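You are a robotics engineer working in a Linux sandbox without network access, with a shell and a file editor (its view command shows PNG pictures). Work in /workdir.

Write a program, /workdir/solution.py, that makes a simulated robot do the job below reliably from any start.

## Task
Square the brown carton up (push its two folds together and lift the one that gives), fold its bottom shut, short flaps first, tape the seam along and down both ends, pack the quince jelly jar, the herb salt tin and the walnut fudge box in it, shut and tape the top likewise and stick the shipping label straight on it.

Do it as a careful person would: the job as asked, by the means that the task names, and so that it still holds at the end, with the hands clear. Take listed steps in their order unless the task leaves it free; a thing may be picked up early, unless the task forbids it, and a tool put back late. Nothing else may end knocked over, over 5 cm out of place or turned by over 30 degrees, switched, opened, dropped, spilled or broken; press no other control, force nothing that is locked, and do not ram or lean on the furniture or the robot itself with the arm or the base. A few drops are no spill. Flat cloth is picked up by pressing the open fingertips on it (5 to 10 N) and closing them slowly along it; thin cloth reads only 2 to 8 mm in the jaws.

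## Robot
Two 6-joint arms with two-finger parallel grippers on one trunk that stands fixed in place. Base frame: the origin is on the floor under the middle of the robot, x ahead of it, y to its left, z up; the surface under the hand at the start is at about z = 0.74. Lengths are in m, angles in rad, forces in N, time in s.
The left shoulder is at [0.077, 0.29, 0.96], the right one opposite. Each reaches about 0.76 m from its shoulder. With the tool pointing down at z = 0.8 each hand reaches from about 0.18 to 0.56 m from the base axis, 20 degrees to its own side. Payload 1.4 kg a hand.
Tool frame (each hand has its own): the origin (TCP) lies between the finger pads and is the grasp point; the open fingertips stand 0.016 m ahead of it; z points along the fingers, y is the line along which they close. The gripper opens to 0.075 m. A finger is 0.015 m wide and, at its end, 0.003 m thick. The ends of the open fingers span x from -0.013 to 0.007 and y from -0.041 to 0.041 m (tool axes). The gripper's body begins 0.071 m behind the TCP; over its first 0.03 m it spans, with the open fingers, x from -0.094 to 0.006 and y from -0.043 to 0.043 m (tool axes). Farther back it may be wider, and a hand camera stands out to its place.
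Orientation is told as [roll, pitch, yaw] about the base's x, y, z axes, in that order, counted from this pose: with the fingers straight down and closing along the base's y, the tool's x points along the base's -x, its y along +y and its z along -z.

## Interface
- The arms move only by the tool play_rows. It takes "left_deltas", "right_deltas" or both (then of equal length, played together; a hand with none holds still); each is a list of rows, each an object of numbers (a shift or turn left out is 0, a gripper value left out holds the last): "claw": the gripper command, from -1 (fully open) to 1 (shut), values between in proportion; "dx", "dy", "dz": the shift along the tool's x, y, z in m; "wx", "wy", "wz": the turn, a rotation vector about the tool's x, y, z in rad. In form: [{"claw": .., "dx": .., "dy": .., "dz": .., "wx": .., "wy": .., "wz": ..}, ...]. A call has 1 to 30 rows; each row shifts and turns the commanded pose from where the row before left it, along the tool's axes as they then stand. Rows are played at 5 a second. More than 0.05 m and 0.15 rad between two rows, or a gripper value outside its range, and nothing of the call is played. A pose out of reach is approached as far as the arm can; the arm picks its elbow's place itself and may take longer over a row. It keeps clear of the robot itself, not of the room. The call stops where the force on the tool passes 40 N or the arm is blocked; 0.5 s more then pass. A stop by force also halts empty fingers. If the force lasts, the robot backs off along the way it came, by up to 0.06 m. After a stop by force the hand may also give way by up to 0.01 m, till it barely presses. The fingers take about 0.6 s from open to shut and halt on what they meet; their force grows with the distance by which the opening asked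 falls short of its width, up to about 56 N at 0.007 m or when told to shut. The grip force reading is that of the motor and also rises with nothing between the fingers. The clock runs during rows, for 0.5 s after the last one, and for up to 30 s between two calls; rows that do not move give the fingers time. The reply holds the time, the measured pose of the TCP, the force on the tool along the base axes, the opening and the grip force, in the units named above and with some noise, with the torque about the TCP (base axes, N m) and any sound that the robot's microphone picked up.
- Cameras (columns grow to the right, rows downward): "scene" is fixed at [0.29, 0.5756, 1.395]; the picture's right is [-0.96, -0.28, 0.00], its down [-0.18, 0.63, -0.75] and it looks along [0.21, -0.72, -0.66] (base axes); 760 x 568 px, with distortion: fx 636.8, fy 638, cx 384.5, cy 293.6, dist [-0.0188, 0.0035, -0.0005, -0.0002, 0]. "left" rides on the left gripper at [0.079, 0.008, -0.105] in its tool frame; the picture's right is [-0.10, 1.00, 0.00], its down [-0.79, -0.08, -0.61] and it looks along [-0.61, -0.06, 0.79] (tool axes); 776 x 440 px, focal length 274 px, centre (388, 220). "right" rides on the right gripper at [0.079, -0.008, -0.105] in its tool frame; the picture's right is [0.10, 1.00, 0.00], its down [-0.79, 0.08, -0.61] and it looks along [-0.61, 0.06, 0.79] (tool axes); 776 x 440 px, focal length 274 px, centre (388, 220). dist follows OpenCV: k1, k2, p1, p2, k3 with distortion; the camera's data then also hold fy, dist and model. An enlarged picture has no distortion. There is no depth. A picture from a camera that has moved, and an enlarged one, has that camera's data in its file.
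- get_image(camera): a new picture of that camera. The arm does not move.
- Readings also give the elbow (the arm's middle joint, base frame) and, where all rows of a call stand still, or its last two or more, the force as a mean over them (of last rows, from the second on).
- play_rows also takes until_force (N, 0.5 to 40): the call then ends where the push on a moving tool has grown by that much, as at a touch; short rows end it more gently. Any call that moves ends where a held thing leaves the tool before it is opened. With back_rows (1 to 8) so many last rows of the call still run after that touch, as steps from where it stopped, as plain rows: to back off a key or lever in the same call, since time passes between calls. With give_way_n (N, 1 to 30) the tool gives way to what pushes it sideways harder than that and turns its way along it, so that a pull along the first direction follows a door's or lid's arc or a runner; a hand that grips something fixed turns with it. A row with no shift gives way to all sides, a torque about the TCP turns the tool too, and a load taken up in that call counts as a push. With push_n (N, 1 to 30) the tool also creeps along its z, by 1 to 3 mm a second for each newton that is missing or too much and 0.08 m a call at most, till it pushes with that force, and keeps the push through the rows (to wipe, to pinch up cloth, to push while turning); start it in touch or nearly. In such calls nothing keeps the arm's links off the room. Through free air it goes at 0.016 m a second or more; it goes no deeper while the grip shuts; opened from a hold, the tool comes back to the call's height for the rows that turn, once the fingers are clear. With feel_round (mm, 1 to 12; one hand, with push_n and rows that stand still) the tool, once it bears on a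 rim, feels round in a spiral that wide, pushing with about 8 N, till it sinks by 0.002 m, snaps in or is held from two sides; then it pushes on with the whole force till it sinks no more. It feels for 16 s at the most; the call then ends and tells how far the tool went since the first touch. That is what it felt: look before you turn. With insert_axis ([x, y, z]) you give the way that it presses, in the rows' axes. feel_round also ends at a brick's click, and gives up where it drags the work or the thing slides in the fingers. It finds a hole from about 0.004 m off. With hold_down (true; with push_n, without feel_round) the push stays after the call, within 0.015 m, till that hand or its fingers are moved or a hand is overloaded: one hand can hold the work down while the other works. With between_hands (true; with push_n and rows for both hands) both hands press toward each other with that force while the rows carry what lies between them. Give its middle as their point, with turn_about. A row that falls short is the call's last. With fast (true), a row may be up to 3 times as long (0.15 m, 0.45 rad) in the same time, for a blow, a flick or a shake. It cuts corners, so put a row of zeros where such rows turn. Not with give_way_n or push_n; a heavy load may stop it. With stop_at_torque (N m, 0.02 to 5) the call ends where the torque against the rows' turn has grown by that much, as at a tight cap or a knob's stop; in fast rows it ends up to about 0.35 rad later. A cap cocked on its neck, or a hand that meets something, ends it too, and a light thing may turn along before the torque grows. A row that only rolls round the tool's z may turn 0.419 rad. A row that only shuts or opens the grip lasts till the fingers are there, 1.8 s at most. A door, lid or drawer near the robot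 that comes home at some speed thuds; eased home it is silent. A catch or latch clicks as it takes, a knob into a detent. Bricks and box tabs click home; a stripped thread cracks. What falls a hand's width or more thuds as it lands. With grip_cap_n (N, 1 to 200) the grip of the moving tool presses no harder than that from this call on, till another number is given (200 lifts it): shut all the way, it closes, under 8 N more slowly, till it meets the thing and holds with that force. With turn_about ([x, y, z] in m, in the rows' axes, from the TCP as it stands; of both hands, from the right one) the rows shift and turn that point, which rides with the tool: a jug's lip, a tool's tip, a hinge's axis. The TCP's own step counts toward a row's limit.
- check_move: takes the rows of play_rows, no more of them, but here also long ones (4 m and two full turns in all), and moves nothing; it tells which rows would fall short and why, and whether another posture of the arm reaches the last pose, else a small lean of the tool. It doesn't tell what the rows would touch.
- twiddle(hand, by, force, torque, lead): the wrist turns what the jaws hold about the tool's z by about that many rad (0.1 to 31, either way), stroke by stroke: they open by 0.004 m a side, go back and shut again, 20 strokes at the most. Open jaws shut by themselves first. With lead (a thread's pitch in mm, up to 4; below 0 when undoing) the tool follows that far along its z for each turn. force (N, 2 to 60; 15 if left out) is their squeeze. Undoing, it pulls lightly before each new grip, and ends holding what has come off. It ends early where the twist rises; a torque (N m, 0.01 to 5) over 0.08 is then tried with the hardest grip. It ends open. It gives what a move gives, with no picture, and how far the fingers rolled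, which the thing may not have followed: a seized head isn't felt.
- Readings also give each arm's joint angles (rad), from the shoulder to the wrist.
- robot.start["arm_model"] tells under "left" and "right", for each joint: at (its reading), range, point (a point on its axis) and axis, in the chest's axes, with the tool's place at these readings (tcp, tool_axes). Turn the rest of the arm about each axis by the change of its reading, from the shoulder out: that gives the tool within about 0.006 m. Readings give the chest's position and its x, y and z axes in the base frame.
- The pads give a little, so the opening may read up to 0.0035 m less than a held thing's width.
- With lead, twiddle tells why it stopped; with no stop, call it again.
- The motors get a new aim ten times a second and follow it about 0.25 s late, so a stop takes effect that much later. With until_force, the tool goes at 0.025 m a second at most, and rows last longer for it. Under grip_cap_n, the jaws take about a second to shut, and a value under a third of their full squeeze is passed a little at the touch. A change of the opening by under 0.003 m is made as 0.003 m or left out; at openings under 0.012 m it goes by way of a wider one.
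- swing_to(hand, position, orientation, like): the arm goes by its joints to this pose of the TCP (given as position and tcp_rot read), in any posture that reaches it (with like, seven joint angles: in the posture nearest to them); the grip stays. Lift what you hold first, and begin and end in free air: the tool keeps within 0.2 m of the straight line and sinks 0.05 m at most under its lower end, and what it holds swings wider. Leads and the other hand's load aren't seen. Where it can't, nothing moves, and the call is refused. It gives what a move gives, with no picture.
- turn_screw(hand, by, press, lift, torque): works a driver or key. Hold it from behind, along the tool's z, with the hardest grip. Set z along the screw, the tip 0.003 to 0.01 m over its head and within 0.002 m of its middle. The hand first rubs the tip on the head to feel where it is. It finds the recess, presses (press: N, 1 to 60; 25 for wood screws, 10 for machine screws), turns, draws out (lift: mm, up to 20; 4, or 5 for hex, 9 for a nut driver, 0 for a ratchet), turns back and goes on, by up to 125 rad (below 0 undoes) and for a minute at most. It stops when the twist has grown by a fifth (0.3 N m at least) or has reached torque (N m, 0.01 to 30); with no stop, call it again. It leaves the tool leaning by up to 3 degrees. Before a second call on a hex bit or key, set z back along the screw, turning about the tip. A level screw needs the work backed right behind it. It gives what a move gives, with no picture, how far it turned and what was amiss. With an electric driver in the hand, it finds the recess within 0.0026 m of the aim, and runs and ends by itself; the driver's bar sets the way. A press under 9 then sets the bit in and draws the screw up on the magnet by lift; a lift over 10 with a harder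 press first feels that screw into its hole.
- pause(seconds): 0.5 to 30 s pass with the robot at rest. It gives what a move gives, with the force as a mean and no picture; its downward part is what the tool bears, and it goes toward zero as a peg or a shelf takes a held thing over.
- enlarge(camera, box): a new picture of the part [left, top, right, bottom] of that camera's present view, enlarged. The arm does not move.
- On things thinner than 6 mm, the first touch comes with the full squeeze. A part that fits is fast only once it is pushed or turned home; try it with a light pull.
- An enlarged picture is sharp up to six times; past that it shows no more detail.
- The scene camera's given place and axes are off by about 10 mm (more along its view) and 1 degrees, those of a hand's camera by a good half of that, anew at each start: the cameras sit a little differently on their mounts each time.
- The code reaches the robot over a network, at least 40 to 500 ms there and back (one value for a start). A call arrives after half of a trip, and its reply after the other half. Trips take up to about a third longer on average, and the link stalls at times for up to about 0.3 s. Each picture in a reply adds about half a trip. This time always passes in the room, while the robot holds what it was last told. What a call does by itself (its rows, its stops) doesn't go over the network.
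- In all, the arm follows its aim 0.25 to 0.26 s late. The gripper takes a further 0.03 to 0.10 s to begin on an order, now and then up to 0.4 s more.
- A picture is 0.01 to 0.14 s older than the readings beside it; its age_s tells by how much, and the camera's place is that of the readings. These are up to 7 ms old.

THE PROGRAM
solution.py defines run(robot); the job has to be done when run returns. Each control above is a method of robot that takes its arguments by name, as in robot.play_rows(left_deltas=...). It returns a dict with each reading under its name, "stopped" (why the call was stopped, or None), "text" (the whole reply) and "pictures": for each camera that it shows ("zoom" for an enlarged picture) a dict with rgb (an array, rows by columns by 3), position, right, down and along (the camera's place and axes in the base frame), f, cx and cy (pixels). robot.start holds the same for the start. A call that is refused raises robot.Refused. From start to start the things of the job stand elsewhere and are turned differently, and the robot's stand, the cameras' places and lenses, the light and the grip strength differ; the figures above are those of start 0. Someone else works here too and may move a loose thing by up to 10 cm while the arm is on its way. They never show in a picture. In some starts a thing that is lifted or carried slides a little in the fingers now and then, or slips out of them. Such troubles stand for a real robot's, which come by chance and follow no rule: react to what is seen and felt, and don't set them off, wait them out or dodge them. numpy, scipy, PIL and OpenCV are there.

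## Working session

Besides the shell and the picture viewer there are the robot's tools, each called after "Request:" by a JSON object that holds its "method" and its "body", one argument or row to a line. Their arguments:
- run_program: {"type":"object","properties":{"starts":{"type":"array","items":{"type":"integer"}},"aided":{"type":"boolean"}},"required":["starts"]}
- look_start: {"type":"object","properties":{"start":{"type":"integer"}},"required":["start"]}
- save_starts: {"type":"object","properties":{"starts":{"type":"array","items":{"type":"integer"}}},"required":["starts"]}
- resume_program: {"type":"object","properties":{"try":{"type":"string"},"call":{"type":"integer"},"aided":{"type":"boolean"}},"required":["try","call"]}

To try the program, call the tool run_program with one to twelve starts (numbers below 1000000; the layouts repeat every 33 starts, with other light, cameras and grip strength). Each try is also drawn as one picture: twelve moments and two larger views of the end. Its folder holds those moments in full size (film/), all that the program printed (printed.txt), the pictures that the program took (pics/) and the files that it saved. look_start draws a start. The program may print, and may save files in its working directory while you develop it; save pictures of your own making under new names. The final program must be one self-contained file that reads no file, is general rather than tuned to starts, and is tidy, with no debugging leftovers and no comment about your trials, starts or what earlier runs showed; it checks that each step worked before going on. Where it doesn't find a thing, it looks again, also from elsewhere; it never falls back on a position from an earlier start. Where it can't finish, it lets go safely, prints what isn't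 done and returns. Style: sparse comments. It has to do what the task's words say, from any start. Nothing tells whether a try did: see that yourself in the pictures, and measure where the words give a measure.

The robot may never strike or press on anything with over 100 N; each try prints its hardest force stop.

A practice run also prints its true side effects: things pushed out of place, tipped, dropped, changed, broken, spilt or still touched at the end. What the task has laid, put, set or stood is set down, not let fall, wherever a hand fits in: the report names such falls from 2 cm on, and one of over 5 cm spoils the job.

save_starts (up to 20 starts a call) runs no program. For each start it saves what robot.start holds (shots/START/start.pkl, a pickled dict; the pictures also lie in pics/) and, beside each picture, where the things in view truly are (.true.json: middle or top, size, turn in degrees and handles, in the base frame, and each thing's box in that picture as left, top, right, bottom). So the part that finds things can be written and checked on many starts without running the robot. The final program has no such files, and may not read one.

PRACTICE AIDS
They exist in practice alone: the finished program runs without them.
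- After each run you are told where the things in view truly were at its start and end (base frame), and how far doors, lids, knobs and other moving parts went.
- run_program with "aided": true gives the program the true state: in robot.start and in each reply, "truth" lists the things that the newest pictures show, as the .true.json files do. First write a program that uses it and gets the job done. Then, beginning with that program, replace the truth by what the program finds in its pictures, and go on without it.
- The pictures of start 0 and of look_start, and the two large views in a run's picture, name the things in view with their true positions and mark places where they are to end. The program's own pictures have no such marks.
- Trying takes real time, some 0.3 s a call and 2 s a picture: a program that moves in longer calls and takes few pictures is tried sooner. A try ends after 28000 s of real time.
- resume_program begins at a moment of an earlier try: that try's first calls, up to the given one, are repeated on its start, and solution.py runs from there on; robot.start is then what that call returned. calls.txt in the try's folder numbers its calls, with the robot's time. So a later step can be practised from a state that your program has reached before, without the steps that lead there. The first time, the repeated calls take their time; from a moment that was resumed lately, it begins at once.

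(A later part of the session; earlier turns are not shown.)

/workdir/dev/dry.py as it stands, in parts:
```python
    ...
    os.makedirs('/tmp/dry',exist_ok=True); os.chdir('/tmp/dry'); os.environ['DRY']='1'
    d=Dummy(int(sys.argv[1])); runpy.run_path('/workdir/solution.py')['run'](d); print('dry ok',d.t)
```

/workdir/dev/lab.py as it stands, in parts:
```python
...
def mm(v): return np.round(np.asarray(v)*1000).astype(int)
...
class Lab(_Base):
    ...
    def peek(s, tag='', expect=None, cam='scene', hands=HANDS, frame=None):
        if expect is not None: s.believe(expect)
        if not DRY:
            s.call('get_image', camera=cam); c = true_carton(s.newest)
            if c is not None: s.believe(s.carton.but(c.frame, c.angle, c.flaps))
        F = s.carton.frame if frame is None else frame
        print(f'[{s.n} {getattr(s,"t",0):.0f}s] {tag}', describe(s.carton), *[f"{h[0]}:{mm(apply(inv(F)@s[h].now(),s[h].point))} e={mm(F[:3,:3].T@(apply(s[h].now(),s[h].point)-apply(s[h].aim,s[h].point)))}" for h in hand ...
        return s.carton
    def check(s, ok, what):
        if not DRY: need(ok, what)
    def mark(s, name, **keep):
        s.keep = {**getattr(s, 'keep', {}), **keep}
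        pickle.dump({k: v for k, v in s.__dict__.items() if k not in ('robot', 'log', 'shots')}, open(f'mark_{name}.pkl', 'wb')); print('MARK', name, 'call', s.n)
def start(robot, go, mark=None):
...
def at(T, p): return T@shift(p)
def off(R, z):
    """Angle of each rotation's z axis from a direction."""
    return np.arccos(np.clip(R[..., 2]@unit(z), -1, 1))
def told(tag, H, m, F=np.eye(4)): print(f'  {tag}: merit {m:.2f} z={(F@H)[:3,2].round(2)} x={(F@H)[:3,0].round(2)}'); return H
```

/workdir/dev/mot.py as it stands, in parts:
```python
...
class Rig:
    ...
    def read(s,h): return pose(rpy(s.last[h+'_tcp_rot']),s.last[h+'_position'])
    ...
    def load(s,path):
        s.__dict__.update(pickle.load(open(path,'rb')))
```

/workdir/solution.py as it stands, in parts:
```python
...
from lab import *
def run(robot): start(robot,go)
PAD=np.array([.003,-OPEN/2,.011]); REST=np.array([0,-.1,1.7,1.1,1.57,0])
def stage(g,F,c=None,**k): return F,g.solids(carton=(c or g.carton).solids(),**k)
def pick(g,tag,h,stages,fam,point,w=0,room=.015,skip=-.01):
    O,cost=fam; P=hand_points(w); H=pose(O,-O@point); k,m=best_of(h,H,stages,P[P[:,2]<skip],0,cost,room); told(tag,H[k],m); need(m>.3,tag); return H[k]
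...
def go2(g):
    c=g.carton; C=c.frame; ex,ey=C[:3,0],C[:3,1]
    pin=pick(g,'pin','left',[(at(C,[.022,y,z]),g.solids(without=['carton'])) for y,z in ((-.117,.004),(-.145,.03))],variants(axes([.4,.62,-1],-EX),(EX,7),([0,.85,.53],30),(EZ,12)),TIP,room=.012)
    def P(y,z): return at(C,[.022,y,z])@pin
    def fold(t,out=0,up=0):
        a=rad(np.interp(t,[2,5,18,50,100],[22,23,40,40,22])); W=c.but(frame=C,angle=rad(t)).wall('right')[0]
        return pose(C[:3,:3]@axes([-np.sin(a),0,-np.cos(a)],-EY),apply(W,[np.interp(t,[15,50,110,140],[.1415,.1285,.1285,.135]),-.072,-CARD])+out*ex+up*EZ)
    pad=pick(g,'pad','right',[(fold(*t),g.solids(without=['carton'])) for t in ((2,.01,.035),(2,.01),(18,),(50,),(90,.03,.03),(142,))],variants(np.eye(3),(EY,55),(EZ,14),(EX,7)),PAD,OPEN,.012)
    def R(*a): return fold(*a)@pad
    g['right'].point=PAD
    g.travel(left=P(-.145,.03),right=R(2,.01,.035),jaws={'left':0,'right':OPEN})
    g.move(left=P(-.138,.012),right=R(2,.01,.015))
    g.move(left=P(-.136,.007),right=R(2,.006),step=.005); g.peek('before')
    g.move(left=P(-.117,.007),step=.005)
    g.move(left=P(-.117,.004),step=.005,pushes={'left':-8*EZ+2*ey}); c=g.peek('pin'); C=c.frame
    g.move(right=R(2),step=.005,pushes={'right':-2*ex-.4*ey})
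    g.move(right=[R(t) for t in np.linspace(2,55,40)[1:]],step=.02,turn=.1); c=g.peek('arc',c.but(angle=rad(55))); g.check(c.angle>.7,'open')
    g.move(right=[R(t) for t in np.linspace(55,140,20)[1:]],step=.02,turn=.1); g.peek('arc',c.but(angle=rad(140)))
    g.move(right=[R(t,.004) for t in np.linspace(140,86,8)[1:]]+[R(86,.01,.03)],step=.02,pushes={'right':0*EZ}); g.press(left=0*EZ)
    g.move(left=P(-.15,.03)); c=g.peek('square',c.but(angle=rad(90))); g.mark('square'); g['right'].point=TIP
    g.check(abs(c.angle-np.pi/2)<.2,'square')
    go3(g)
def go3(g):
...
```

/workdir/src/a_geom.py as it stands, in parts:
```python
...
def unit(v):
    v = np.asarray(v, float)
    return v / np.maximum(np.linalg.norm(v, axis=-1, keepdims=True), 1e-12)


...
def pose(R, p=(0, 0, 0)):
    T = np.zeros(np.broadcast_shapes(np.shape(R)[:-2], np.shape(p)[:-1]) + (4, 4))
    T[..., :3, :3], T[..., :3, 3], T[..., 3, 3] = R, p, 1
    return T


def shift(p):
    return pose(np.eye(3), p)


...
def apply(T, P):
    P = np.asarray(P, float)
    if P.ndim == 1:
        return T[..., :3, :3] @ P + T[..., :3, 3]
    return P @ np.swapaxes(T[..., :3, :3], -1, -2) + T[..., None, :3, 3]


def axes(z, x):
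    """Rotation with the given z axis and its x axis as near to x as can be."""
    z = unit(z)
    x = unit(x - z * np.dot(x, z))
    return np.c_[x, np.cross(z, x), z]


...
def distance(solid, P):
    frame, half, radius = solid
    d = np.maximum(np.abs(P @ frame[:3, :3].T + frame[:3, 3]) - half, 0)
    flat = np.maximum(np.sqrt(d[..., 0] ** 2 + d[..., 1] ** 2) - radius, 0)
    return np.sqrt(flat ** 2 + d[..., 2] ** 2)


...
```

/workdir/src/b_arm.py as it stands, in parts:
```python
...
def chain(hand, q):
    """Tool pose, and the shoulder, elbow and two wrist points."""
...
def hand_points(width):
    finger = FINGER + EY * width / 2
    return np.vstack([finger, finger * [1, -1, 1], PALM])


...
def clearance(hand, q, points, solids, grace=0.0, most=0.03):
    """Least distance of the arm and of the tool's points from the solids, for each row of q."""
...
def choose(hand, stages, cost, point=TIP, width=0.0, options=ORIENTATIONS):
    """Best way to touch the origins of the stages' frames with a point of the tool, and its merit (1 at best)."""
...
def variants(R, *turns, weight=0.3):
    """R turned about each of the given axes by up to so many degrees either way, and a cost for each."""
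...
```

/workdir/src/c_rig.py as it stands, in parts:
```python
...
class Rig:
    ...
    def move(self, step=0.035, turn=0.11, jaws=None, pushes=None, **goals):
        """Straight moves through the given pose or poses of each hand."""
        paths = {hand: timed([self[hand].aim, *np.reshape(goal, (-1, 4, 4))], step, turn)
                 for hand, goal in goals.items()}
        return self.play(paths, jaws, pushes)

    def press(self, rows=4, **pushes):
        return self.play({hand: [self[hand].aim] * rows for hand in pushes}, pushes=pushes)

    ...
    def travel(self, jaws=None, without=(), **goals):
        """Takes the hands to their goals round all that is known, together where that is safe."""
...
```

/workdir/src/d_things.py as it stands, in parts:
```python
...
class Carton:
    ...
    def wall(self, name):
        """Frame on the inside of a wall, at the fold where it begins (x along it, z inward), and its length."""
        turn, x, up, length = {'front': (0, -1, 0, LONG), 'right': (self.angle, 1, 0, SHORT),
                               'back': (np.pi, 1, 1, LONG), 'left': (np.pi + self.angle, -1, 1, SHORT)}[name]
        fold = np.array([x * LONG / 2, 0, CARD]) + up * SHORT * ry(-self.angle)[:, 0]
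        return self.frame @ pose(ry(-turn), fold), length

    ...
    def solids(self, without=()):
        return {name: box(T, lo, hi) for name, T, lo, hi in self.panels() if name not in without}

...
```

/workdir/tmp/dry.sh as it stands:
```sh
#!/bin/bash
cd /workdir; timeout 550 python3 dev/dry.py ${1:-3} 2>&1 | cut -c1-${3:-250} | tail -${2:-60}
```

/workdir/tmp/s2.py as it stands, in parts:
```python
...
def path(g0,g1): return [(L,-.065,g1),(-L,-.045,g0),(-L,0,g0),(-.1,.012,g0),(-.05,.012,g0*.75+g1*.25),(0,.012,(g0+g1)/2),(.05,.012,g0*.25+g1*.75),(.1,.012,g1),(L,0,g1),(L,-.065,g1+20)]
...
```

View /workdir/runs/034_start3/film.png

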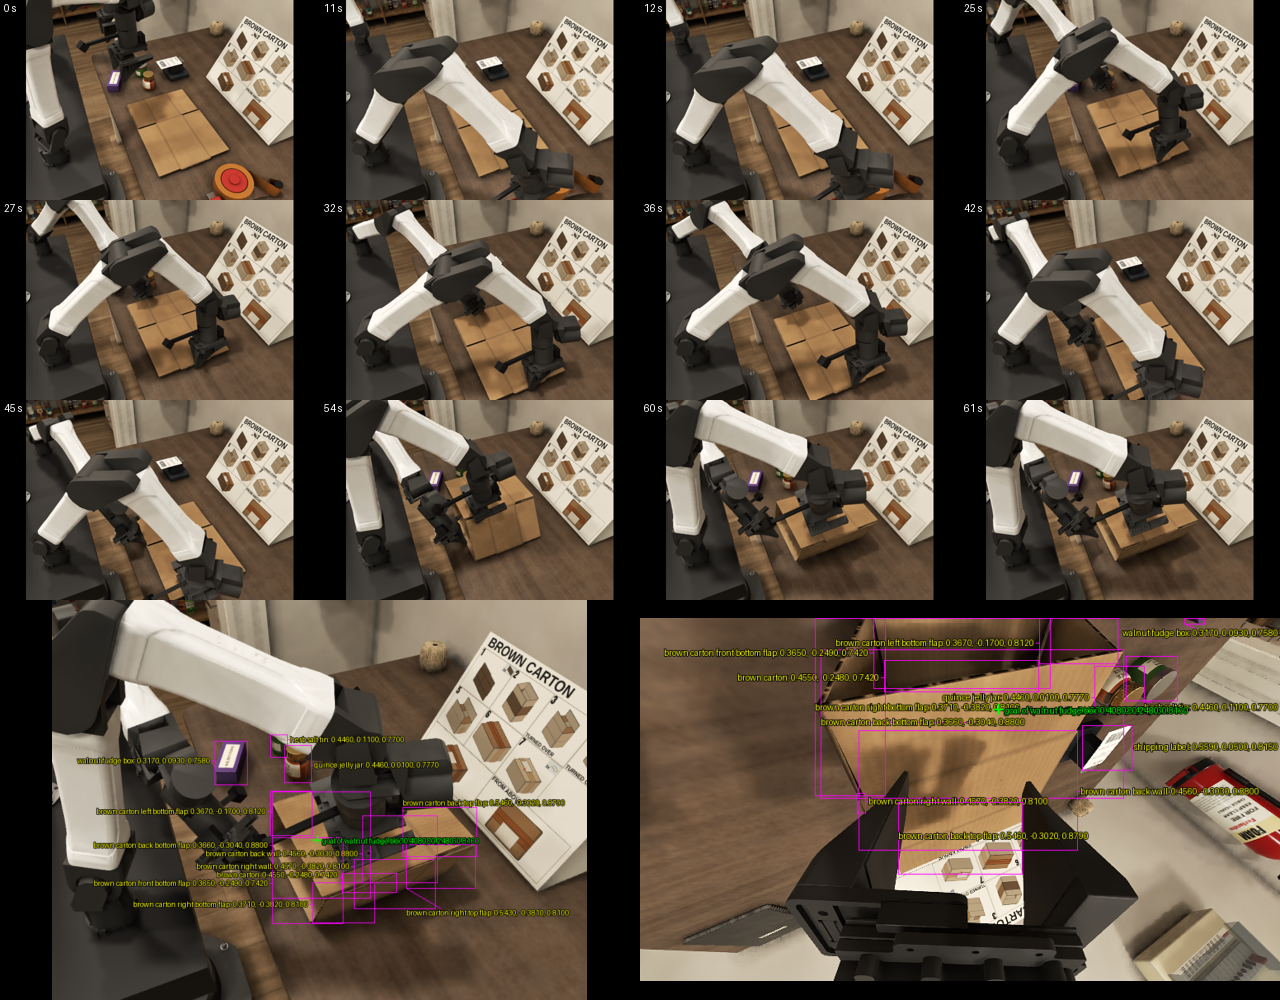

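```bash
cd /workdir
python3 - <<'E'
s=open('solution.py').read()
s=s.replace("def run(robot): start(robot,go)","def run(robot): start(robot,go2,'/workdir/runs/034_start3/mark_slid.pkl')")
a=s.index("    g.move(right=[R(t) for t in np.linspace(55,140"); b=s.index("def go3")
s=s[:a]+'''    g.move(right=[R(t) for t in np.linspace(55,103,10)[1:]],step=.02,turn=.1); g.peek('arc',c.but(angle=rad(103)))
    g.move(right=[R(t,.004) for t in np.linspace(103,48,8)[1:]]+[R(48,.02,.04)],step=.025,pushes={'right':0*EZ}); g.press(left=0*EZ)
    g.move(left=P(-.15,.03)); c=g.peek('half',c.but(angle=rad(48))); g.mark('half'); go2b(g)
SLANT=np.array([-.013,0,.005])
def go2b(g):
    c=g.carton; C=c.frame; ex=C[:3,0]
    def fold(t,out=0):
        W=c.but(angle=t).wall('back')[0]; return pose(C[:3,:3]@ry(-np.interp(t,[1,2.4],[-.2,.15])),apply(W,[-.002,0,-.003]))@shift(unit([1,0,1])*out)
    K=pick(g,'hook','right',[stage(g,fold(t,.02),c.but(angle=t)) for t in (c.angle,1.7,2.5)],variants(axes(-EZ,EX),([1,0,-1],28),([1,0,1],58)),SLANT,skip=1); g['right'].point=SLANT
    g.travel(right=fold(c.angle,.025)@K,left=fk('left',REST),jaws={'right':0})
    def push(t,r,f): return (C[:3,:3]@ry(-t))@[-r,0,f]
    g.move(right=fold(c.angle)@K,step=.01,pushes={'right':push(c.angle,.7,0)}); g.peek('touch')
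    g.move(right=[fold(t)@K for t in np.linspace(c.angle,1.65,8)],step=.02,pushes={'right':push(1.65,3.5,1.5)}); g.peek('95',c.but(angle=1.65))
    top=rad(139)
    g.move(right=[fold(t)@K for t in np.linspace(1.65,top,12)],step=.02,pushes={'right':push(top,1.5,2)}); g.check(g.peek('over',c.but(angle=top)).angle>2.2,'over')
    g.move(right=[fold(t)@K for t in np.linspace(top,rad(85),8)]+[fold(rad(85),.03)@K],step=.025,pushes={'right':0*EZ})
    c=g.peek('square',c.but(angle=rad(90))); g.mark('square'); g['right'].point=TIP
    g.check(abs(c.angle-np.pi/2)<.2,'square')
    go3(g)
'''+s[b:]
s=s.replace("(90,.03,.03),(142,))","(48,.02,.04),(105,))")
open('solution.py','w').write(s)
E
bash tmp/dry.sh 3 70 | grep -v "^\["
```

```text
  pin: merit 1.00 z=[ 0.56  0.4  -0.73] x=[-0.83  0.36 -0.43]
  pad: merit 1.00 z=[-0.4   0.    0.92] x=[0.92 0.   0.4 ]
  CLOSE 30 {'l:table': 3, 'r:table': 0}
  CLOSE 31 {'l:table': 3, 'l:(front, bottom)': 0, 'l:(left, bottom)': 0}
  CLOSE 32 {'l:table': 0, 'l:(front, bottom)': 0, 'l:(left, bottom)': 0}
  CLOSE 33 {'r:table': 0, 'r:(right, bottom)': 0, 'r:(back, bottom)': 1}
  CLOSE 34 {'r:(right, bottom)': 0, 'r:(back, bottom)': 0}
  CLOSE 35 {'r:(right, bottom)': 0, 'r:(back, bottom)': 0}
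  CLOSE 37 {'l:table': 0, 'l:(front, bottom)': 0, 'l:(left, bottom)': 2}
MARK half call 38
  hook: merit 1.00 z=[ 0.02  0.03 -1.  ] x=[ 0.97 -0.24  0.01]
  CLOSE 41 {'r:right': 1, 'r:back': 3}
  CLOSE 42 {'r:right': 1, 'r:back': 0}
  CLOSE 43 {'r:right': 0, 'r:back': 0}
MARK square call 44
  left: merit 0.88 z=[ 0.94  0.09 -0.32] x=[-0.12  0.99 -0.07]
  right: merit 0.90 z=[-0.81  0.48 -0.33] x=[-0.46 -0.88 -0.14]
  CLOSE 46 {'l:left': 2, 'r:right': 1}
  CLOSE 47 {'l:left': 0, 'l:(left, bottom)': 3, 'r:right': 0, 'r:(right, bottom)': 3}
  CLOSE 48 {'l:left': 0, 'l:(left, bottom)': 3, 'r:right': 0, 'r:(right, bottom)': 3}
  CLOSE 49 {'l:left': 0, 'l:(left, bottom)': 0, 'r:right': 0, 'r:(right, bottom)': 0}
  CLOSE 50 {'l:left': 0, 'l:(left, bottom)': 3, 'r:right': 0, 'r:(right, bottom)': 3}
MARK hang call 50
dry ok 54.3
```

Request:
{"method": "resume_program", "body": {
  "try": "034_start3",
  "call": 27,
  "aided": true
}}

```text
start 3: the program ran to its end; ended at 73 s after 23 calls; force stops 0; side effects: parcel back is still touched; picture: runs/035_start3/film.png
truly, at the start (base frame, m): brown carton middle [0.445, -0.167, 0.742], turned -90.0 degrees; quince jelly jar middle [0.446, 0.01, 0.777], turned -90.0 degrees; brown carton inside top [0.398, -0.167, 0.816], turned -90.0 degrees; herb salt tin middle [0.446, 0.11, 0.77], turned -90.0 degrees; walnut fudge box middle [0.317, 0.093, 0.758], turned 64.0 degrees; shipping label middle [0.559, 0.05, 0.815], turned -90.0 degrees; brown carton left bottom flap middle [0.359, -0.135, 0.748], turned to 0.0 degrees (shut 90.0, open 0.0); brown carton front bottom flap middle [0.355, -0.167, 0.742], turned to 0.0 degrees (shut 90.0, open 0.0); brown carton left wall middle [0.445, -0.135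, 0.748], turned to 2.0 degrees (shut 90.0, open 0.0); brown carton back bottom flap middle [0.355, -0.312, 0.751], turned to 0.0 degrees (shut 90.0, open 0.0); brown carton right bottom flap middle [0.359, -0.345, 0.744], turned to -0.0 degrees (shut 90.0, open 0.0); brown carton back wall middle [0.445, -0.312, 0.751], turned to 178.0 degrees (shut 90.0, open 0.0); brown carton left top flap middle [0.532, -0.135, 0.748], turned to 0.0 degrees (shut 90.0, open 0.0); brown carton front top flap middle [0.536, -0.167, 0.742], turned to 0.0 degrees (shut 90.0, open 0.0); brown carton right wall middle [0.445, -0.345, 0.744], turned to 2.0 degrees (shut 90.0, open 0.0); label stand middle [0.589, 0.05, 0.777], turned -90.0 degrees
truly, at the end (base frame, m): brown carton middle [0.455, -0.205, 0.742], turned -89.0 degrees; quince jelly jar middle [0.446, 0.01, 0.777], turned -90.0 degrees; brown carton inside top [0.408, -0.206, 0.816], turned -89.0 degrees; herb salt tin middle [0.446, 0.11, 0.77], turned -90.0 degrees; walnut fudge box middle [0.317, 0.093, 0.758], turned 64.0 degrees; shipping label middle [0.559, 0.05, 0.815], turned -90.0 degrees; brown carton back wall middle [0.457, -0.326, 0.825], turned to 146.8 degrees (shut 90.0, open 0.0); brown carton back bottom flap middle [0.367, -0.328, 0.825], turned to -0.0 degrees (shut 90.0, open 0.0); brown carton left wall middle [0.454, -0.16, 0.785], turned to 33.2 degrees (shut 90.0, open 0.0); brown carton back top flap middle [0.547, -0.324, 0.825], turned to 0.0 degrees (shut 90.0, open 0.0); brown carton right wall middle [0.458, -0.372, 0.782], turned to 33.2 degrees (shut 90.0, open 0.0); brown carton left bottom flap middle [0.368, -0.161, 0.785], turned to 0.0 degrees (shut 90.0, open 0.0); brown carton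 front bottom flap middle [0.365, -0.207, 0.742], turned to 0.0 degrees (shut 90.0, open 0.0); brown carton right bottom flap middle [0.372, -0.373, 0.782], turned to 1.3 degrees (shut 90.0, open 0.0); brown carton left top flap middle [0.54, -0.158, 0.785], turned to 0.0 degrees (shut 90.0, open 0.0); brown carton front top flap middle [0.545, -0.203, 0.742], turned to 0.1 degrees (shut 90.0, open 0.0)
truly, parts that move: brown carton left bottom flap turns from 90 (shut) to 0 (open) degrees: 0 at the start, 0 to 0 on the way, 0 at the end; brown carton front bottom flap turns from 90 (shut) to 0 (open) degrees: 0 at the start, 0 to 0 on the way, 0 at the end; brown carton left wall turns from 90 (shut) to 0 (open) degrees: 2 at the start, 2 to 102 on the way, 33.2 at the end; brown carton back bottom flap turns from 90 (shut) to 0 (open) degrees: 0 at the start, 0 to 0 on the way, -0 at the end; brown carton right bottom flap turns from 90 (shut) to 0 (open) degrees: -0 at the start, -0 to 4.7 on the way, 1.3 at the end; brown carton back wall turns from 90 (shut) to 0 (open) degrees: 178 at the start, 78 to 178 on the way, 146.8 at the end; brown carton left top flap turns from 90 (shut) to 0 (open) degrees: 0 at the start, 0 to 0 on the way, 0 at the end; brown carton front top flap turns from 90 (shut) to 0 (open) degrees: 0 at the start, 0 to 0.1 on the way, 0.1 at the end
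  pin: merit 1.00 z=[ 0.56  0.4  -0.73] x=[-0.83  0.36 -0.43]
  pad: merit 1.00 z=[-0.4   0.    0.92] x=[0.92 0.   0.4 ]
[31 42s] before mid=[ 446 -325  746] x=[-0. -1. -0.] y=[ 1. -0.  0.] wall=2.0  l:[  23 -138   10] e=[ 1 -2  3] r:[252 -75   6] e=[ 0 -3  1]
[34 45s] pin mid=[ 449 -326  746] x=[-0.01 -1.   -0.  ] y=[ 1.   -0.01  0.  ] wall=2.0  l:[  23 -124    5] e=[ 0 -3  1] r:[253 -76   5] e=[ 0 -2  1]
[37 50s] arc mid=[ 455 -293  801] x=[ 0.02 -1.    0.  ] y=[1.   0.02 0.  ] wall=51.3 rb=2 l:[  23 -125    4] e=[-1  1  0] r:[186 -85 101] e=[ 1 -3 -5]
[39 53s] arc mid=[ 454 -232  814] x=[ 0.02 -1.    0.  ] y=[ 1.    0.02 -0.  ] wall=102.0 rb=5 l:[  23 -125    4] e=[-1  1  0] r:[ 81 -84 127] e=[-2 -6 -3]
[43 59s] half mid=[ 455 -299  794] x=[ 0.02 -1.   -0.  ] y=[ 1.    0.02 -0.  ] wall=44.5  l:[  23 -157   23] e=[ 0 -2 -7] r:[219 -85 137] e=[ 2 -1  0]
MARK half call 43
  hook: merit 0.97 z=[ 0.02  0.03 -1.  ] x=[ 0.97 -0.24  0.01]
[46 67s] touch mid=[ 456 -297  794] x=[ 0.03 -1.   -0.  ] y=[1.   0.03 0.  ] wall=43.8  l:[-545  -72  283] e=[2 0 0] r:[214  -4 103] e=[ 0 -3 -5]
[48 70s] 95 mid=[ 456 -273  795] x=[ 0.03 -1.   -0.  ] y=[1.   0.03 0.  ] wall=44.7  l:[-522  -72  283] e=[2 0 0] r:[114  -8 137] e=[ -8  -7 -14]
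[50 72s] over mid=[ 456 -266  784] x=[ 0.02 -1.    0.  ] y=[1.   0.02 0.  ] wall=33.2  l:[-505  -78  283] e=[ 2 -1 -1] r:[41 -7 95] e=[ 1 -6 -7]
FAILED over
```

```bash
cd /workdir
python3 - <<'E'
s=open('solution.py').read()
s=s.replace("start(robot,go2,'/workdir/runs/034_start3/mark_slid.pkl')","start(robot,go2b,'/workdir/runs/035_start3/mark_half.pkl')")
a=s.index("SLANT=np"); b=s.index("    top=rad(139)")
s=s[:a]+'''SLANT=np.array([-.017,0,.001])
def go2b(g):
    c=g.carton; ex=c.frame[:3,0]; d=.02; c2=c.but(shift(ex*d)@c.frame); A=shift([-.111,-.02,.002]); up=shift(-ex*.008+EZ*.03); left=shift(-ex*.008)
    def low(c,*ts): return [(at(c.frame@A,[0,0,0]),{k:v for k,v in g.solids(carton=c.but(angle=t).solids()).items() if k!='table'}) for t in ts]
    cost=lambda R:.25*off(R,[.5,.3,-1])+2*np.maximum(0,off(R,-EZ)-1)
    H=told('shift',*choose('left',low(c,c.angle)+[stage(g,up@c.frame@A)],cost))
    H2=told('stop',*choose('left',low(c2,c.angle,1.63),lambda R:cost(R)+.15*np.arccos(np.clip((np.einsum('nij,ij->n',R,H[:3,:3])-1)/2,-1,1))))
    g.travel(left=up@c.frame@A@H2,right=fk('right',REST),jaws={'right':0})
    g.move(left=left@c.frame@A@H2,step=.012,pushes={'left':-1*EZ}); g.move(left=c2.frame@A@H2,step=.012,pushes={'left':-1*EZ+1.5*ex}); c=g.peek('shifted',c2); C=c.frame; ex=C[:3,0]
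    def fold(t,out=0):
        W=c.but(angle=t).wall('back')[0]; return pose(C[:3,:3]@ry(-np.interp(t,[.8,2.4],[-.25,.05])),apply(W,[-.002,-.02,-.003]))@shift(unit([1,0,1])*out)
    K=pick(g,'hook','right',[stage(g,fold(t,.02),c.but(angle=t)) for t in (c.angle,1.7,2.5)],variants(axes(-EZ,EX),([1,0,-1],28),([1,0,1],58)),SLANT,skip=1); g['right'].point=SLANT
    g.travel(right=fold(c.angle,.025)@K)
    def push(t,r,f): return (C[:3,:3]@ry(-t))@[-r,0,f]
    g.move(right=fold(c.angle)@K,left=g['left'].aim,step=.01,pushes={'right':push(c.angle,2,.7),'left':2*ex-2*EZ}); g.peek('touch')
    g.move(right=[fold(t)@K for t in np.linspace(c.angle,1.2,5)],step=.015,pushes={'right':push(1.2,2.5,1.3)}); g.peek('69',c.but(angle=1.2))
    g.move(right=[fold(t)@K for t in np.linspace(1.2,1.6,5)],step=.015,pushes={'right':push(1.6,4.5,1.7)}); g.peek('92',c.but(angle=1.6))
    g.press(left=-EZ*.5); g.move(left=[shift(-ex*.01+EZ*.005)@g['left'].aim,shift(-ex*.01+EZ*.005)@g['left'].aim@shift(-EZ*.03)],pushes={'left':0*EZ}); g.travel(left=fk('left',REST)); g.peek('alone')
'''+s[b:].replace("np.linspace(1.65,top,12)","np.linspace(1.6,top,12)")
open('solution.py','w').write(s)
E
bash tmp/dry.sh 3 70 | grep -v "^\[" | head -14
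```

```text
  shift: merit 1.00 z=[ 0.44  0.26 -0.86] x=[ 0.17 -0.97 -0.2 ]
  stop: merit 0.90 z=[ 0.66  0.23 -0.71] x=[ 0.17 -0.97 -0.16]
  CLOSE 46 {'l:table': 0}
  CLOSE 47 {'l:table': 0, 'l:front': 0, 'l:left': 0}
  hook: merit 1.00 z=[ 0.06  0.16 -0.98] x=[ 0.93 -0.37 -0.01]
  CLOSE 49 {'r:right': 3, 'r:back': 0, 'l:table': 0, 'l:front': 3, 'l:left': 2}
  CLOSE 50 {'r:right': 0, 'r:back': 0}
  CLOSE 51 {'r:right': 0, 'r:back': 0}
  CLOSE 52 {'l:table': 0, 'l:front': 3, 'l:left': 0}
  CLOSE 55 {'r:right': 0, 'r:back': 0, 'r:(back, bottom)': 0}
MARK square call 56
  left: merit 0.88 z=[ 0.96  0.17 -0.23] x=[-0.16  0.98  0.07]
  right: merit 0.90 z=[-0.79  0.54 -0.3 ] x=[-0.6  -0.78  0.17]
  CLOSE 58 {'l:left': 2, 'r:right': 1}
```

Request:
{"method": "resume_program", "body": {
  "try": "035_start3",
  "call": 43,
  "aided": true
}}

```text
start 3: the program ran to its end; ended at 110 s after 30 calls; force stops 0; side effects: none; picture: runs/036_start3/film.png
truly, at the start (base frame, m): brown carton middle [0.445, -0.167, 0.742], turned -90.0 degrees; quince jelly jar middle [0.446, 0.01, 0.777], turned -90.0 degrees; brown carton inside top [0.398, -0.167, 0.816], turned -90.0 degrees; herb salt tin middle [0.446, 0.11, 0.77], turned -90.0 degrees; walnut fudge box middle [0.317, 0.093, 0.758], turned 64.0 degrees; shipping label middle [0.559, 0.05, 0.815], turned -90.0 degrees; brown carton left bottom flap middle [0.359, -0.135, 0.748], turned to 0.0 degrees (shut 90.0, open 0.0); brown carton front bottom flap middle [0.355, -0.167, 0.742], turned to 0.0 degrees (shut 90.0, open 0.0); brown carton left wall middle [0.445, -0.135, 0.748], turned to 2.0 degrees (shut 90.0, open 0.0); brown carton back bottom flap middle [0.355, -0.312, 0.751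], turned to 0.0 degrees (shut 90.0, open 0.0); brown carton right bottom flap middle [0.359, -0.345, 0.744], turned to -0.0 degrees (shut 90.0, open 0.0); brown carton back wall middle [0.445, -0.312, 0.751], turned to 178.0 degrees (shut 90.0, open 0.0); brown carton left top flap middle [0.532, -0.135, 0.748], turned to 0.0 degrees (shut 90.0, open 0.0); brown carton front top flap middle [0.536, -0.167, 0.742], turned to 0.0 degrees (shut 90.0, open 0.0); brown carton right wall middle [0.445, -0.345, 0.744], turned to 2.0 degrees (shut 90.0, open 0.0); label stand middle [0.589, 0.05, 0.777], turned -90.0 degrees
truly, at the end (base frame, m): brown carton middle [0.454, -0.199, 0.742], turned -92.0 degrees; shipping label middle [0.559, 0.05, 0.815], turned -90.0 degrees; brown carton back bottom flap middle [0.363, -0.244, 0.883], turned to 0.0 degrees (shut 90.0, open 0.0); brown carton right wall middle [0.45, -0.33, 0.812], turned to 71.0 degrees (shut 90.0, open 0.0); brown carton back wall middle [0.453, -0.247, 0.883], turned to 109.0 degrees (shut 90.0, open 0.0); brown carton left bottom flap middle [0.371, -0.114, 0.813], turned to 0.0 degrees (shut 90.0, open 0.0); brown carton right bottom flap middle [0.364, -0.326, 0.812], turned to 1.3 degrees (shut 90.0, open 0.0); brown carton left wall middle [0.457, -0.116, 0.813], turned to 71.0 degrees (shut 90.0, open 0.0); brown carton right top flap middle [0.536, -0.332, 0.811], turned to -0.0 degrees (shut 90.0, open 0.0); brown carton back top flap middle [0.543, -0.249, 0.883], turned to 0.0 degrees (shut 90.0, open 0.0); brown carton left top flap middle [0.543, -0.119, 0.813], turned to 0.0 degrees (shut 90.0, open 0.0); brown carton front bottom flap middle [0.364, -0.197, 0.742], turned to -0.0 degrees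 (shut 90.0, open 0.0); brown carton front top flap middle [0.544, -0.202, 0.742], turned to 0.1 degrees (shut 90.0, open 0.0); label stand middle [0.589, 0.05, 0.777], turned -90.0 degrees; carton leaflet middle [0.805, -0.24, 0.873], turned -90.0 degrees
truly, parts that move: brown carton left bottom flap turns from 90 (shut) to 0 (open) degrees: 0 at the start, 0 to 0 on the way, 0 at the end; brown carton front bottom flap turns from 90 (shut) to 0 (open) degrees: 0 at the start, 0 to 0 on the way, -0 at the end; brown carton left wall turns from 90 (shut) to 0 (open) degrees: 2 at the start, 2 to 135 on the way, 71 at the end; brown carton back bottom flap turns from 90 (shut) to 0 (open) degrees: 0 at the start, 0 to 0 on the way, 0 at the end; brown carton right bottom flap turns from 90 (shut) to 0 (open) degrees: -0 at the start, -0 to 4.7 on the way, 1.3 at the end; brown carton back wall turns from 90 (shut) to 0 (open) degrees: 178 at the start, 45 to 178 on the way, 109 at the end; brown carton left top flap turns from 90 (shut) to 0 (open) degrees: 0 at the start, 0 to 0 on the way, 0 at the end; brown carton front top flap turns from 90 (shut) to 0 (open) degrees: 0 at the start, 0 to 0.1 on the way, 0.1 at the end
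  shift: merit 1.00 z=[ 0.44  0.26 -0.86] x=[ 0.17 -0.97 -0.2 ]
  stop: merit 0.90 z=[ 0.66  0.23 -0.71] x=[ 0.17 -0.97 -0.16]
[48 71s] shifted mid=[ 455 -314  794] x=[ 0.06 -1.   -0.  ] y=[1.   0.06 0.  ] wall=43.5  l:[-104  -18    0] e=[ 2 -5 -2] r:[ 71 -92 288] e=[ 1 -1  0]
  hook: merit 1.00 z=[ 0.06  0.16 -0.98] x=[ 0.93 -0.37 -0.01]
[51 76s] touch mid=[ 456 -314  794] x=[ 0.07 -1.   -0.  ] y=[ 1.    0.07 -0.  ] wall=43.5  l:[-104  -17    0] e=[ 2 -4 -2] r:[213 -26 104] e=[ 1 -3 -2]
[53 78s] 69 mid=[ 455 -287  812] x=[ 0.08 -1.   -0.  ] y=[ 1.    0.08 -0.  ] wall=70.6  l:[-104  -17   -1] e=[ 2 -4 -2] r:[156 -26 141] e=[-2  0 -1]
[55 81s] 92 mid=[ 453 -258  817] x=[ 0.08 -1.   -0.01] y=[ 1.    0.08 -0.  ] wall=93.7  l:[-104  -17   -2] e=[ 2 -4 -2] r:[ 99 -26 149] e=[-1 -2 -2]
[59 88s] alone mid=[ 453 -258  816] x=[ 0.08 -1.   -0.  ] y=[ 1.    0.08 -0.  ] wall=93.4  l:[-567  -39  283] e=[1 0 0] r:[ 99 -26 149] e=[-2 -2 -2]
[61 91s] over mid=[ 447 -191  795] x=[ 0.05 -1.   -0.  ] y=[1.   0.05 0.  ] wall=135.0  l:[-546  -59  283] e=[ 0 -2 -1] r:[ 18 -26  96] e=[ 1 -7 -5]
[63 94s] square mid=[ 453 -249  815] x=[ 0.05 -1.   -0.  ] y=[1.   0.05 0.  ] wall=78.8  l:[-538  -62  283] e=[ 0 -2 -1] r:[170 -20 166] e=[ 0 -1 -4]
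MARK square call 63
  left: merit 0.88 z=[ 0.91  0.21 -0.37] x=[-0.05 -0.8  -0.59]
  right: merit 0.90 z=[-0.8   0.52 -0.29] x=[-0.59 -0.78  0.23]
  TEXT 65 the right forearm leant on something, up to 7 N
[67 103s] squeezed mid=[ 454 -247  815] x=[ 0.04 -1.   -0.  ] y=[1.   0.04 0.  ] wall=78.0  l:[-90 -42  79] e=[1 0 4] r:[126 -43  70] e=[-1 -2 -4]
[69 105s] up 0.04 mid=[ 453 -243  833] x=[ 0.04 -0.98  0.17] y=[ 1.    0.04 -0.  ] wall=69.6  l:[-89 -41 122] e=[ 5 -1  6] r:[117 -43 111] e=[-6 -3 -3]
[71 107s] up 0.08 mid=[ 453 -223  812] x=[-0.03 -1.   -0.  ] y=[ 1.   -0.03 -0.  ] wall=71.0  l:[-87 -42 161] e=[ 7 -2  6] r:[116 -41 155] e=[-7 -1  1]
[73 110s] up 0.12 mid=[ 453 -223  812] x=[-0.03 -1.   -0.  ] y=[ 1.   -0.03 -0.  ] wall=71.0  l:[-87 -42 201] e=[ 7 -2  6] r:[115 -41 194] e=[-7 -1  1]
MARK hang call 73
```

View /workdir/runs/036_start3/film.png

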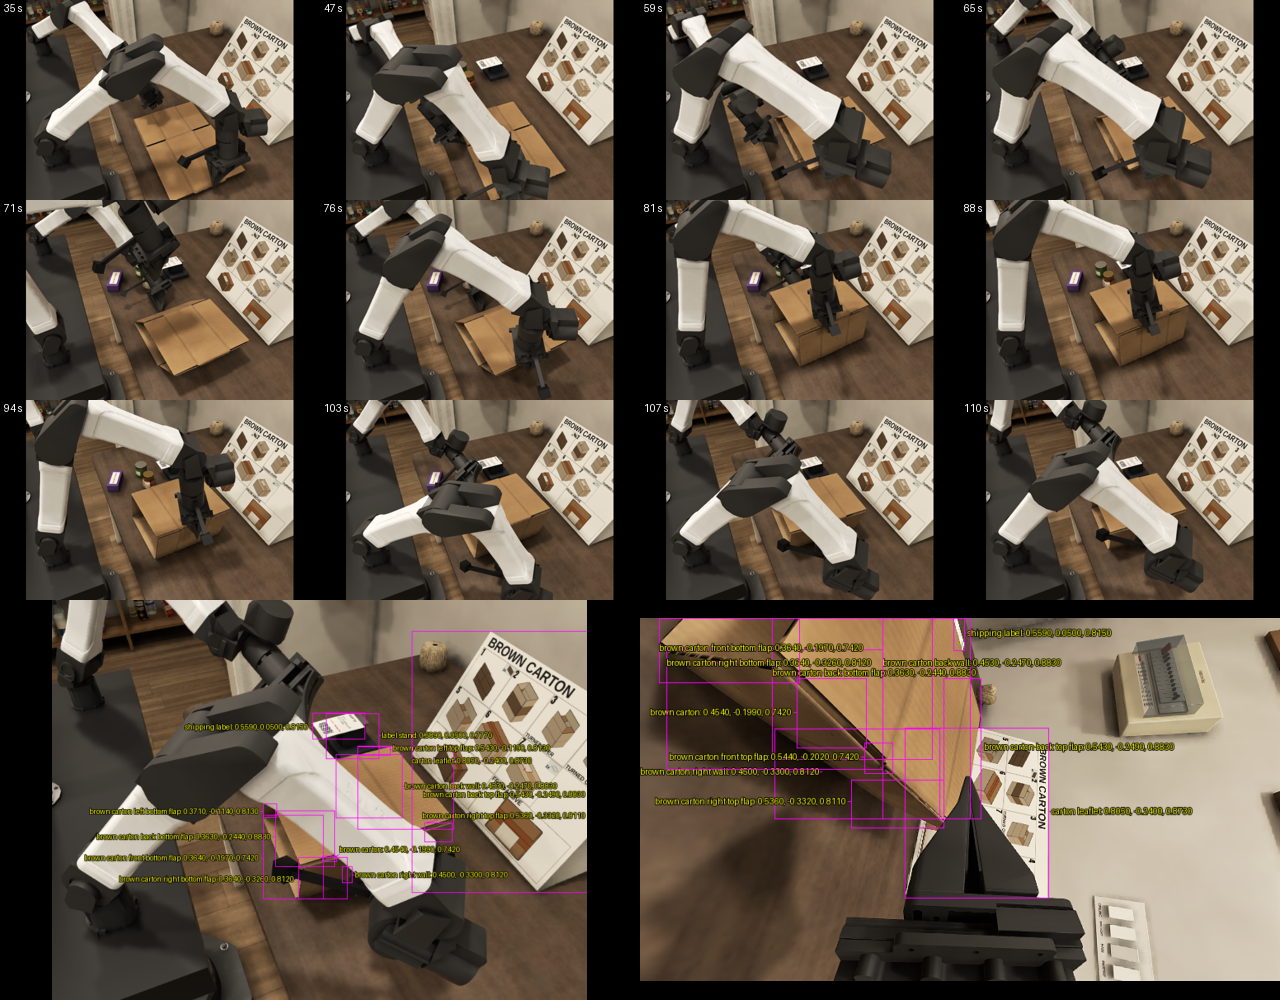

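```bash
cd /workdir; tail -12 runs/036_start3/calls.txt | cut -c1-200; python3 - <<'E'
import pickle,numpy as np
s=pickle.load(open('shots/3/start.pkl','rb')); print(s['text'][:1500]); print([k for k in s])
E
```

```text
62 94.0 s play_rows
63 94.2 s get_image
64 99.7 s play_rows
65 101.5 s play_rows
66 102.8 s play_rows
67 103.0 s get_image
68 105.0 s play_rows
69 105.2 s get_image
70 107.3 s play_rows
71 107.5 s get_image
72 109.5 s play_rows
73 109.7 s get_image
time: 0.0
left_position: [0.3119, 0.1133, 0.9768]
left_tcp_rot: [-0.012, 0.002, -0.01]
left_force: [0.6, 0.1, -0.2]
left_moment: [-0.01, -0.02, -0.03]
left_width: 0.075
left_grip_force: 0.0
left_joint angles: [0.559, 0.295, 0.0, 1.501, 1.342, 1.559, 0.548]
left_elbow: [0.1419, 0.249, 1.2129]
right_position: [0.298, -0.15, 0.976]
right_tcp_rot: [0.01, 0.0, 0.004]
right_force: [-0.2, 0.1, -0.3]
right_moment: [0.01, 0.02, 0.01]
right_width: 0.075
right_grip_force: 0.1
right_joint angles: [0.485, 0.176, 0.0, 1.649, 1.311, 1.562, 0.482]
right_elbow: [0.118, -0.269, 1.2199]
chest position: [0.0, -0.0001, 0.9601]
chest axes: [[1.0, -0.0004, 0.0], [0.0004, 1.0, 0.0], [0.0, 0.0, 1.0]]
['stopped', 'text', 'time', 'left_position', 'left_tcp_rot', 'left_force', 'left_moment', 'left_width', 'left_grip_force', 'left_joint angles', 'left_elbow', 'right_position', 'right_tcp_rot', 'right_force', 'right_moment', 'right_width', 'right_grip_force', 'right_joint angles', 'right_elbow', 'chest position', 'chest axes', 'pictures', 'arm_model']
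```

```bash
cd /workdir; cat > tmp/k3.py <<'E'
import sys; sys.path[:0]=['/workdir/dev']
from lab import *
d=pickle.load(open('runs/036_start3/mark_hang.pkl','rb')); k=d['keep']; T=k['F']['right']@k['H']['right']
s=pickle.load(open('runs/036_start3/mark_square.pkl','rb')); q0=ik('right',s['arms']['right'].aim)[0]
q1=ik('right',shift([0,-.025,0])@T)[0]; print(deg(q0),deg(q1))
for t in np.linspace(0,1,8):
    q=q0+(q1-q0)*t; X,(sh,el,wr,en)=chain('right',q); P=apply(X,PALM); cam=P[PALM[:,0]>0.01]
    print(round(t,2),[mm(distance(rod(a,b,0.0),cam).min()) for a,b in ((sh,el),(el,wr),(wr,en))],mm(wr),mm(en),{n:mm(clearance('right',q[None],hand_points(0),v)[0]) for n,v in s['things'].items() if n in('gun','carton')})
E
python3 tmp/k3.py; cat dev/col.py | head -40
```

```text
[-14.29   21.409  94.992  55.492  83.798 -85.049] [-40.354  61.281  83.976  64.877  19.541 -17.695]
0.0 [np.int64(306), np.int64(138), np.int64(78)] [ 411 -389 1151] [ 421 -392 1078] {'gun': np.int64(30), 'carton': np.int64(30)}
0.14 [np.int64(291), np.int64(142), np.int64(78)] [ 423 -418 1122] [ 426 -419 1049] {'gun': np.int64(30), 'carton': np.int64(20)}
0.29 [np.int64(274), np.int64(145), np.int64(78)] [ 430 -448 1092] [ 427 -446 1018] {'gun': np.int64(30), 'carton': np.int64(10)}
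0.43 [np.int64(255), np.int64(146), np.int64(78)] [ 433 -478 1060] [ 423 -473  987] {'gun': np.int64(30), 'carton': np.int64(11)}
0.57 [np.int64(232), np.int64(145), np.int64(78)] [ 431 -507 1026] [ 415 -498  955] {'gun': np.int64(30), 'carton': np.int64(16)}
0.71 [np.int64(211), np.int64(140), np.int64(78)] [ 423 -535  992] [ 403 -522  922] {'gun': np.int64(30), 'carton': np.int64(11)}
0.86 [np.int64(192), np.int64(133), np.int64(78)] [ 412 -562  956] [ 387 -543  889] {'gun': np.int64(30), 'carton': np.int64(11)}
1.0 [np.int64(174), np.int64(122), np.int64(78)] [ 396 -585  920] [ 367 -561  856] {'gun': np.int64(27), 'carton': np.int64(21)}
from vis import *
def boxpts(lo,hi,step=.012):
    g=[np.linspace(a,b,max(2,int((b-a)/step)+1)) for a,b in zip(lo,hi)]
    P=np.stack(np.meshgrid(*g,indexing='ij'),-1).reshape(-1,3)
    return P[((np.isclose(P,lo))|(np.isclose(P,hi))).any(1)]
def parts(width=.075):
    F=np.vstack([[[x,s*(width/2+t*u),z] for x,z,t in PROFILE for u in (0,1)] for s in (-1,1)])
    a=np.linspace(0,6.28,12,endpoint=False)
    return dict(finger=F,body=boxpts([-.095,-.042,-.086],[.007,.042,-.062]),cyl=np.array([[-.044+.029*np.cos(t),.029*np.sin(t),z] for t in a for z in np.arange(-.086,-.2,-.015)]),
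      cam=boxpts([.077,-.011,-.132],[.099,.011,-.11]),stalk=np.array([[x,0,-.122] for x in np.arange(-.02,.08,.01)]))
```

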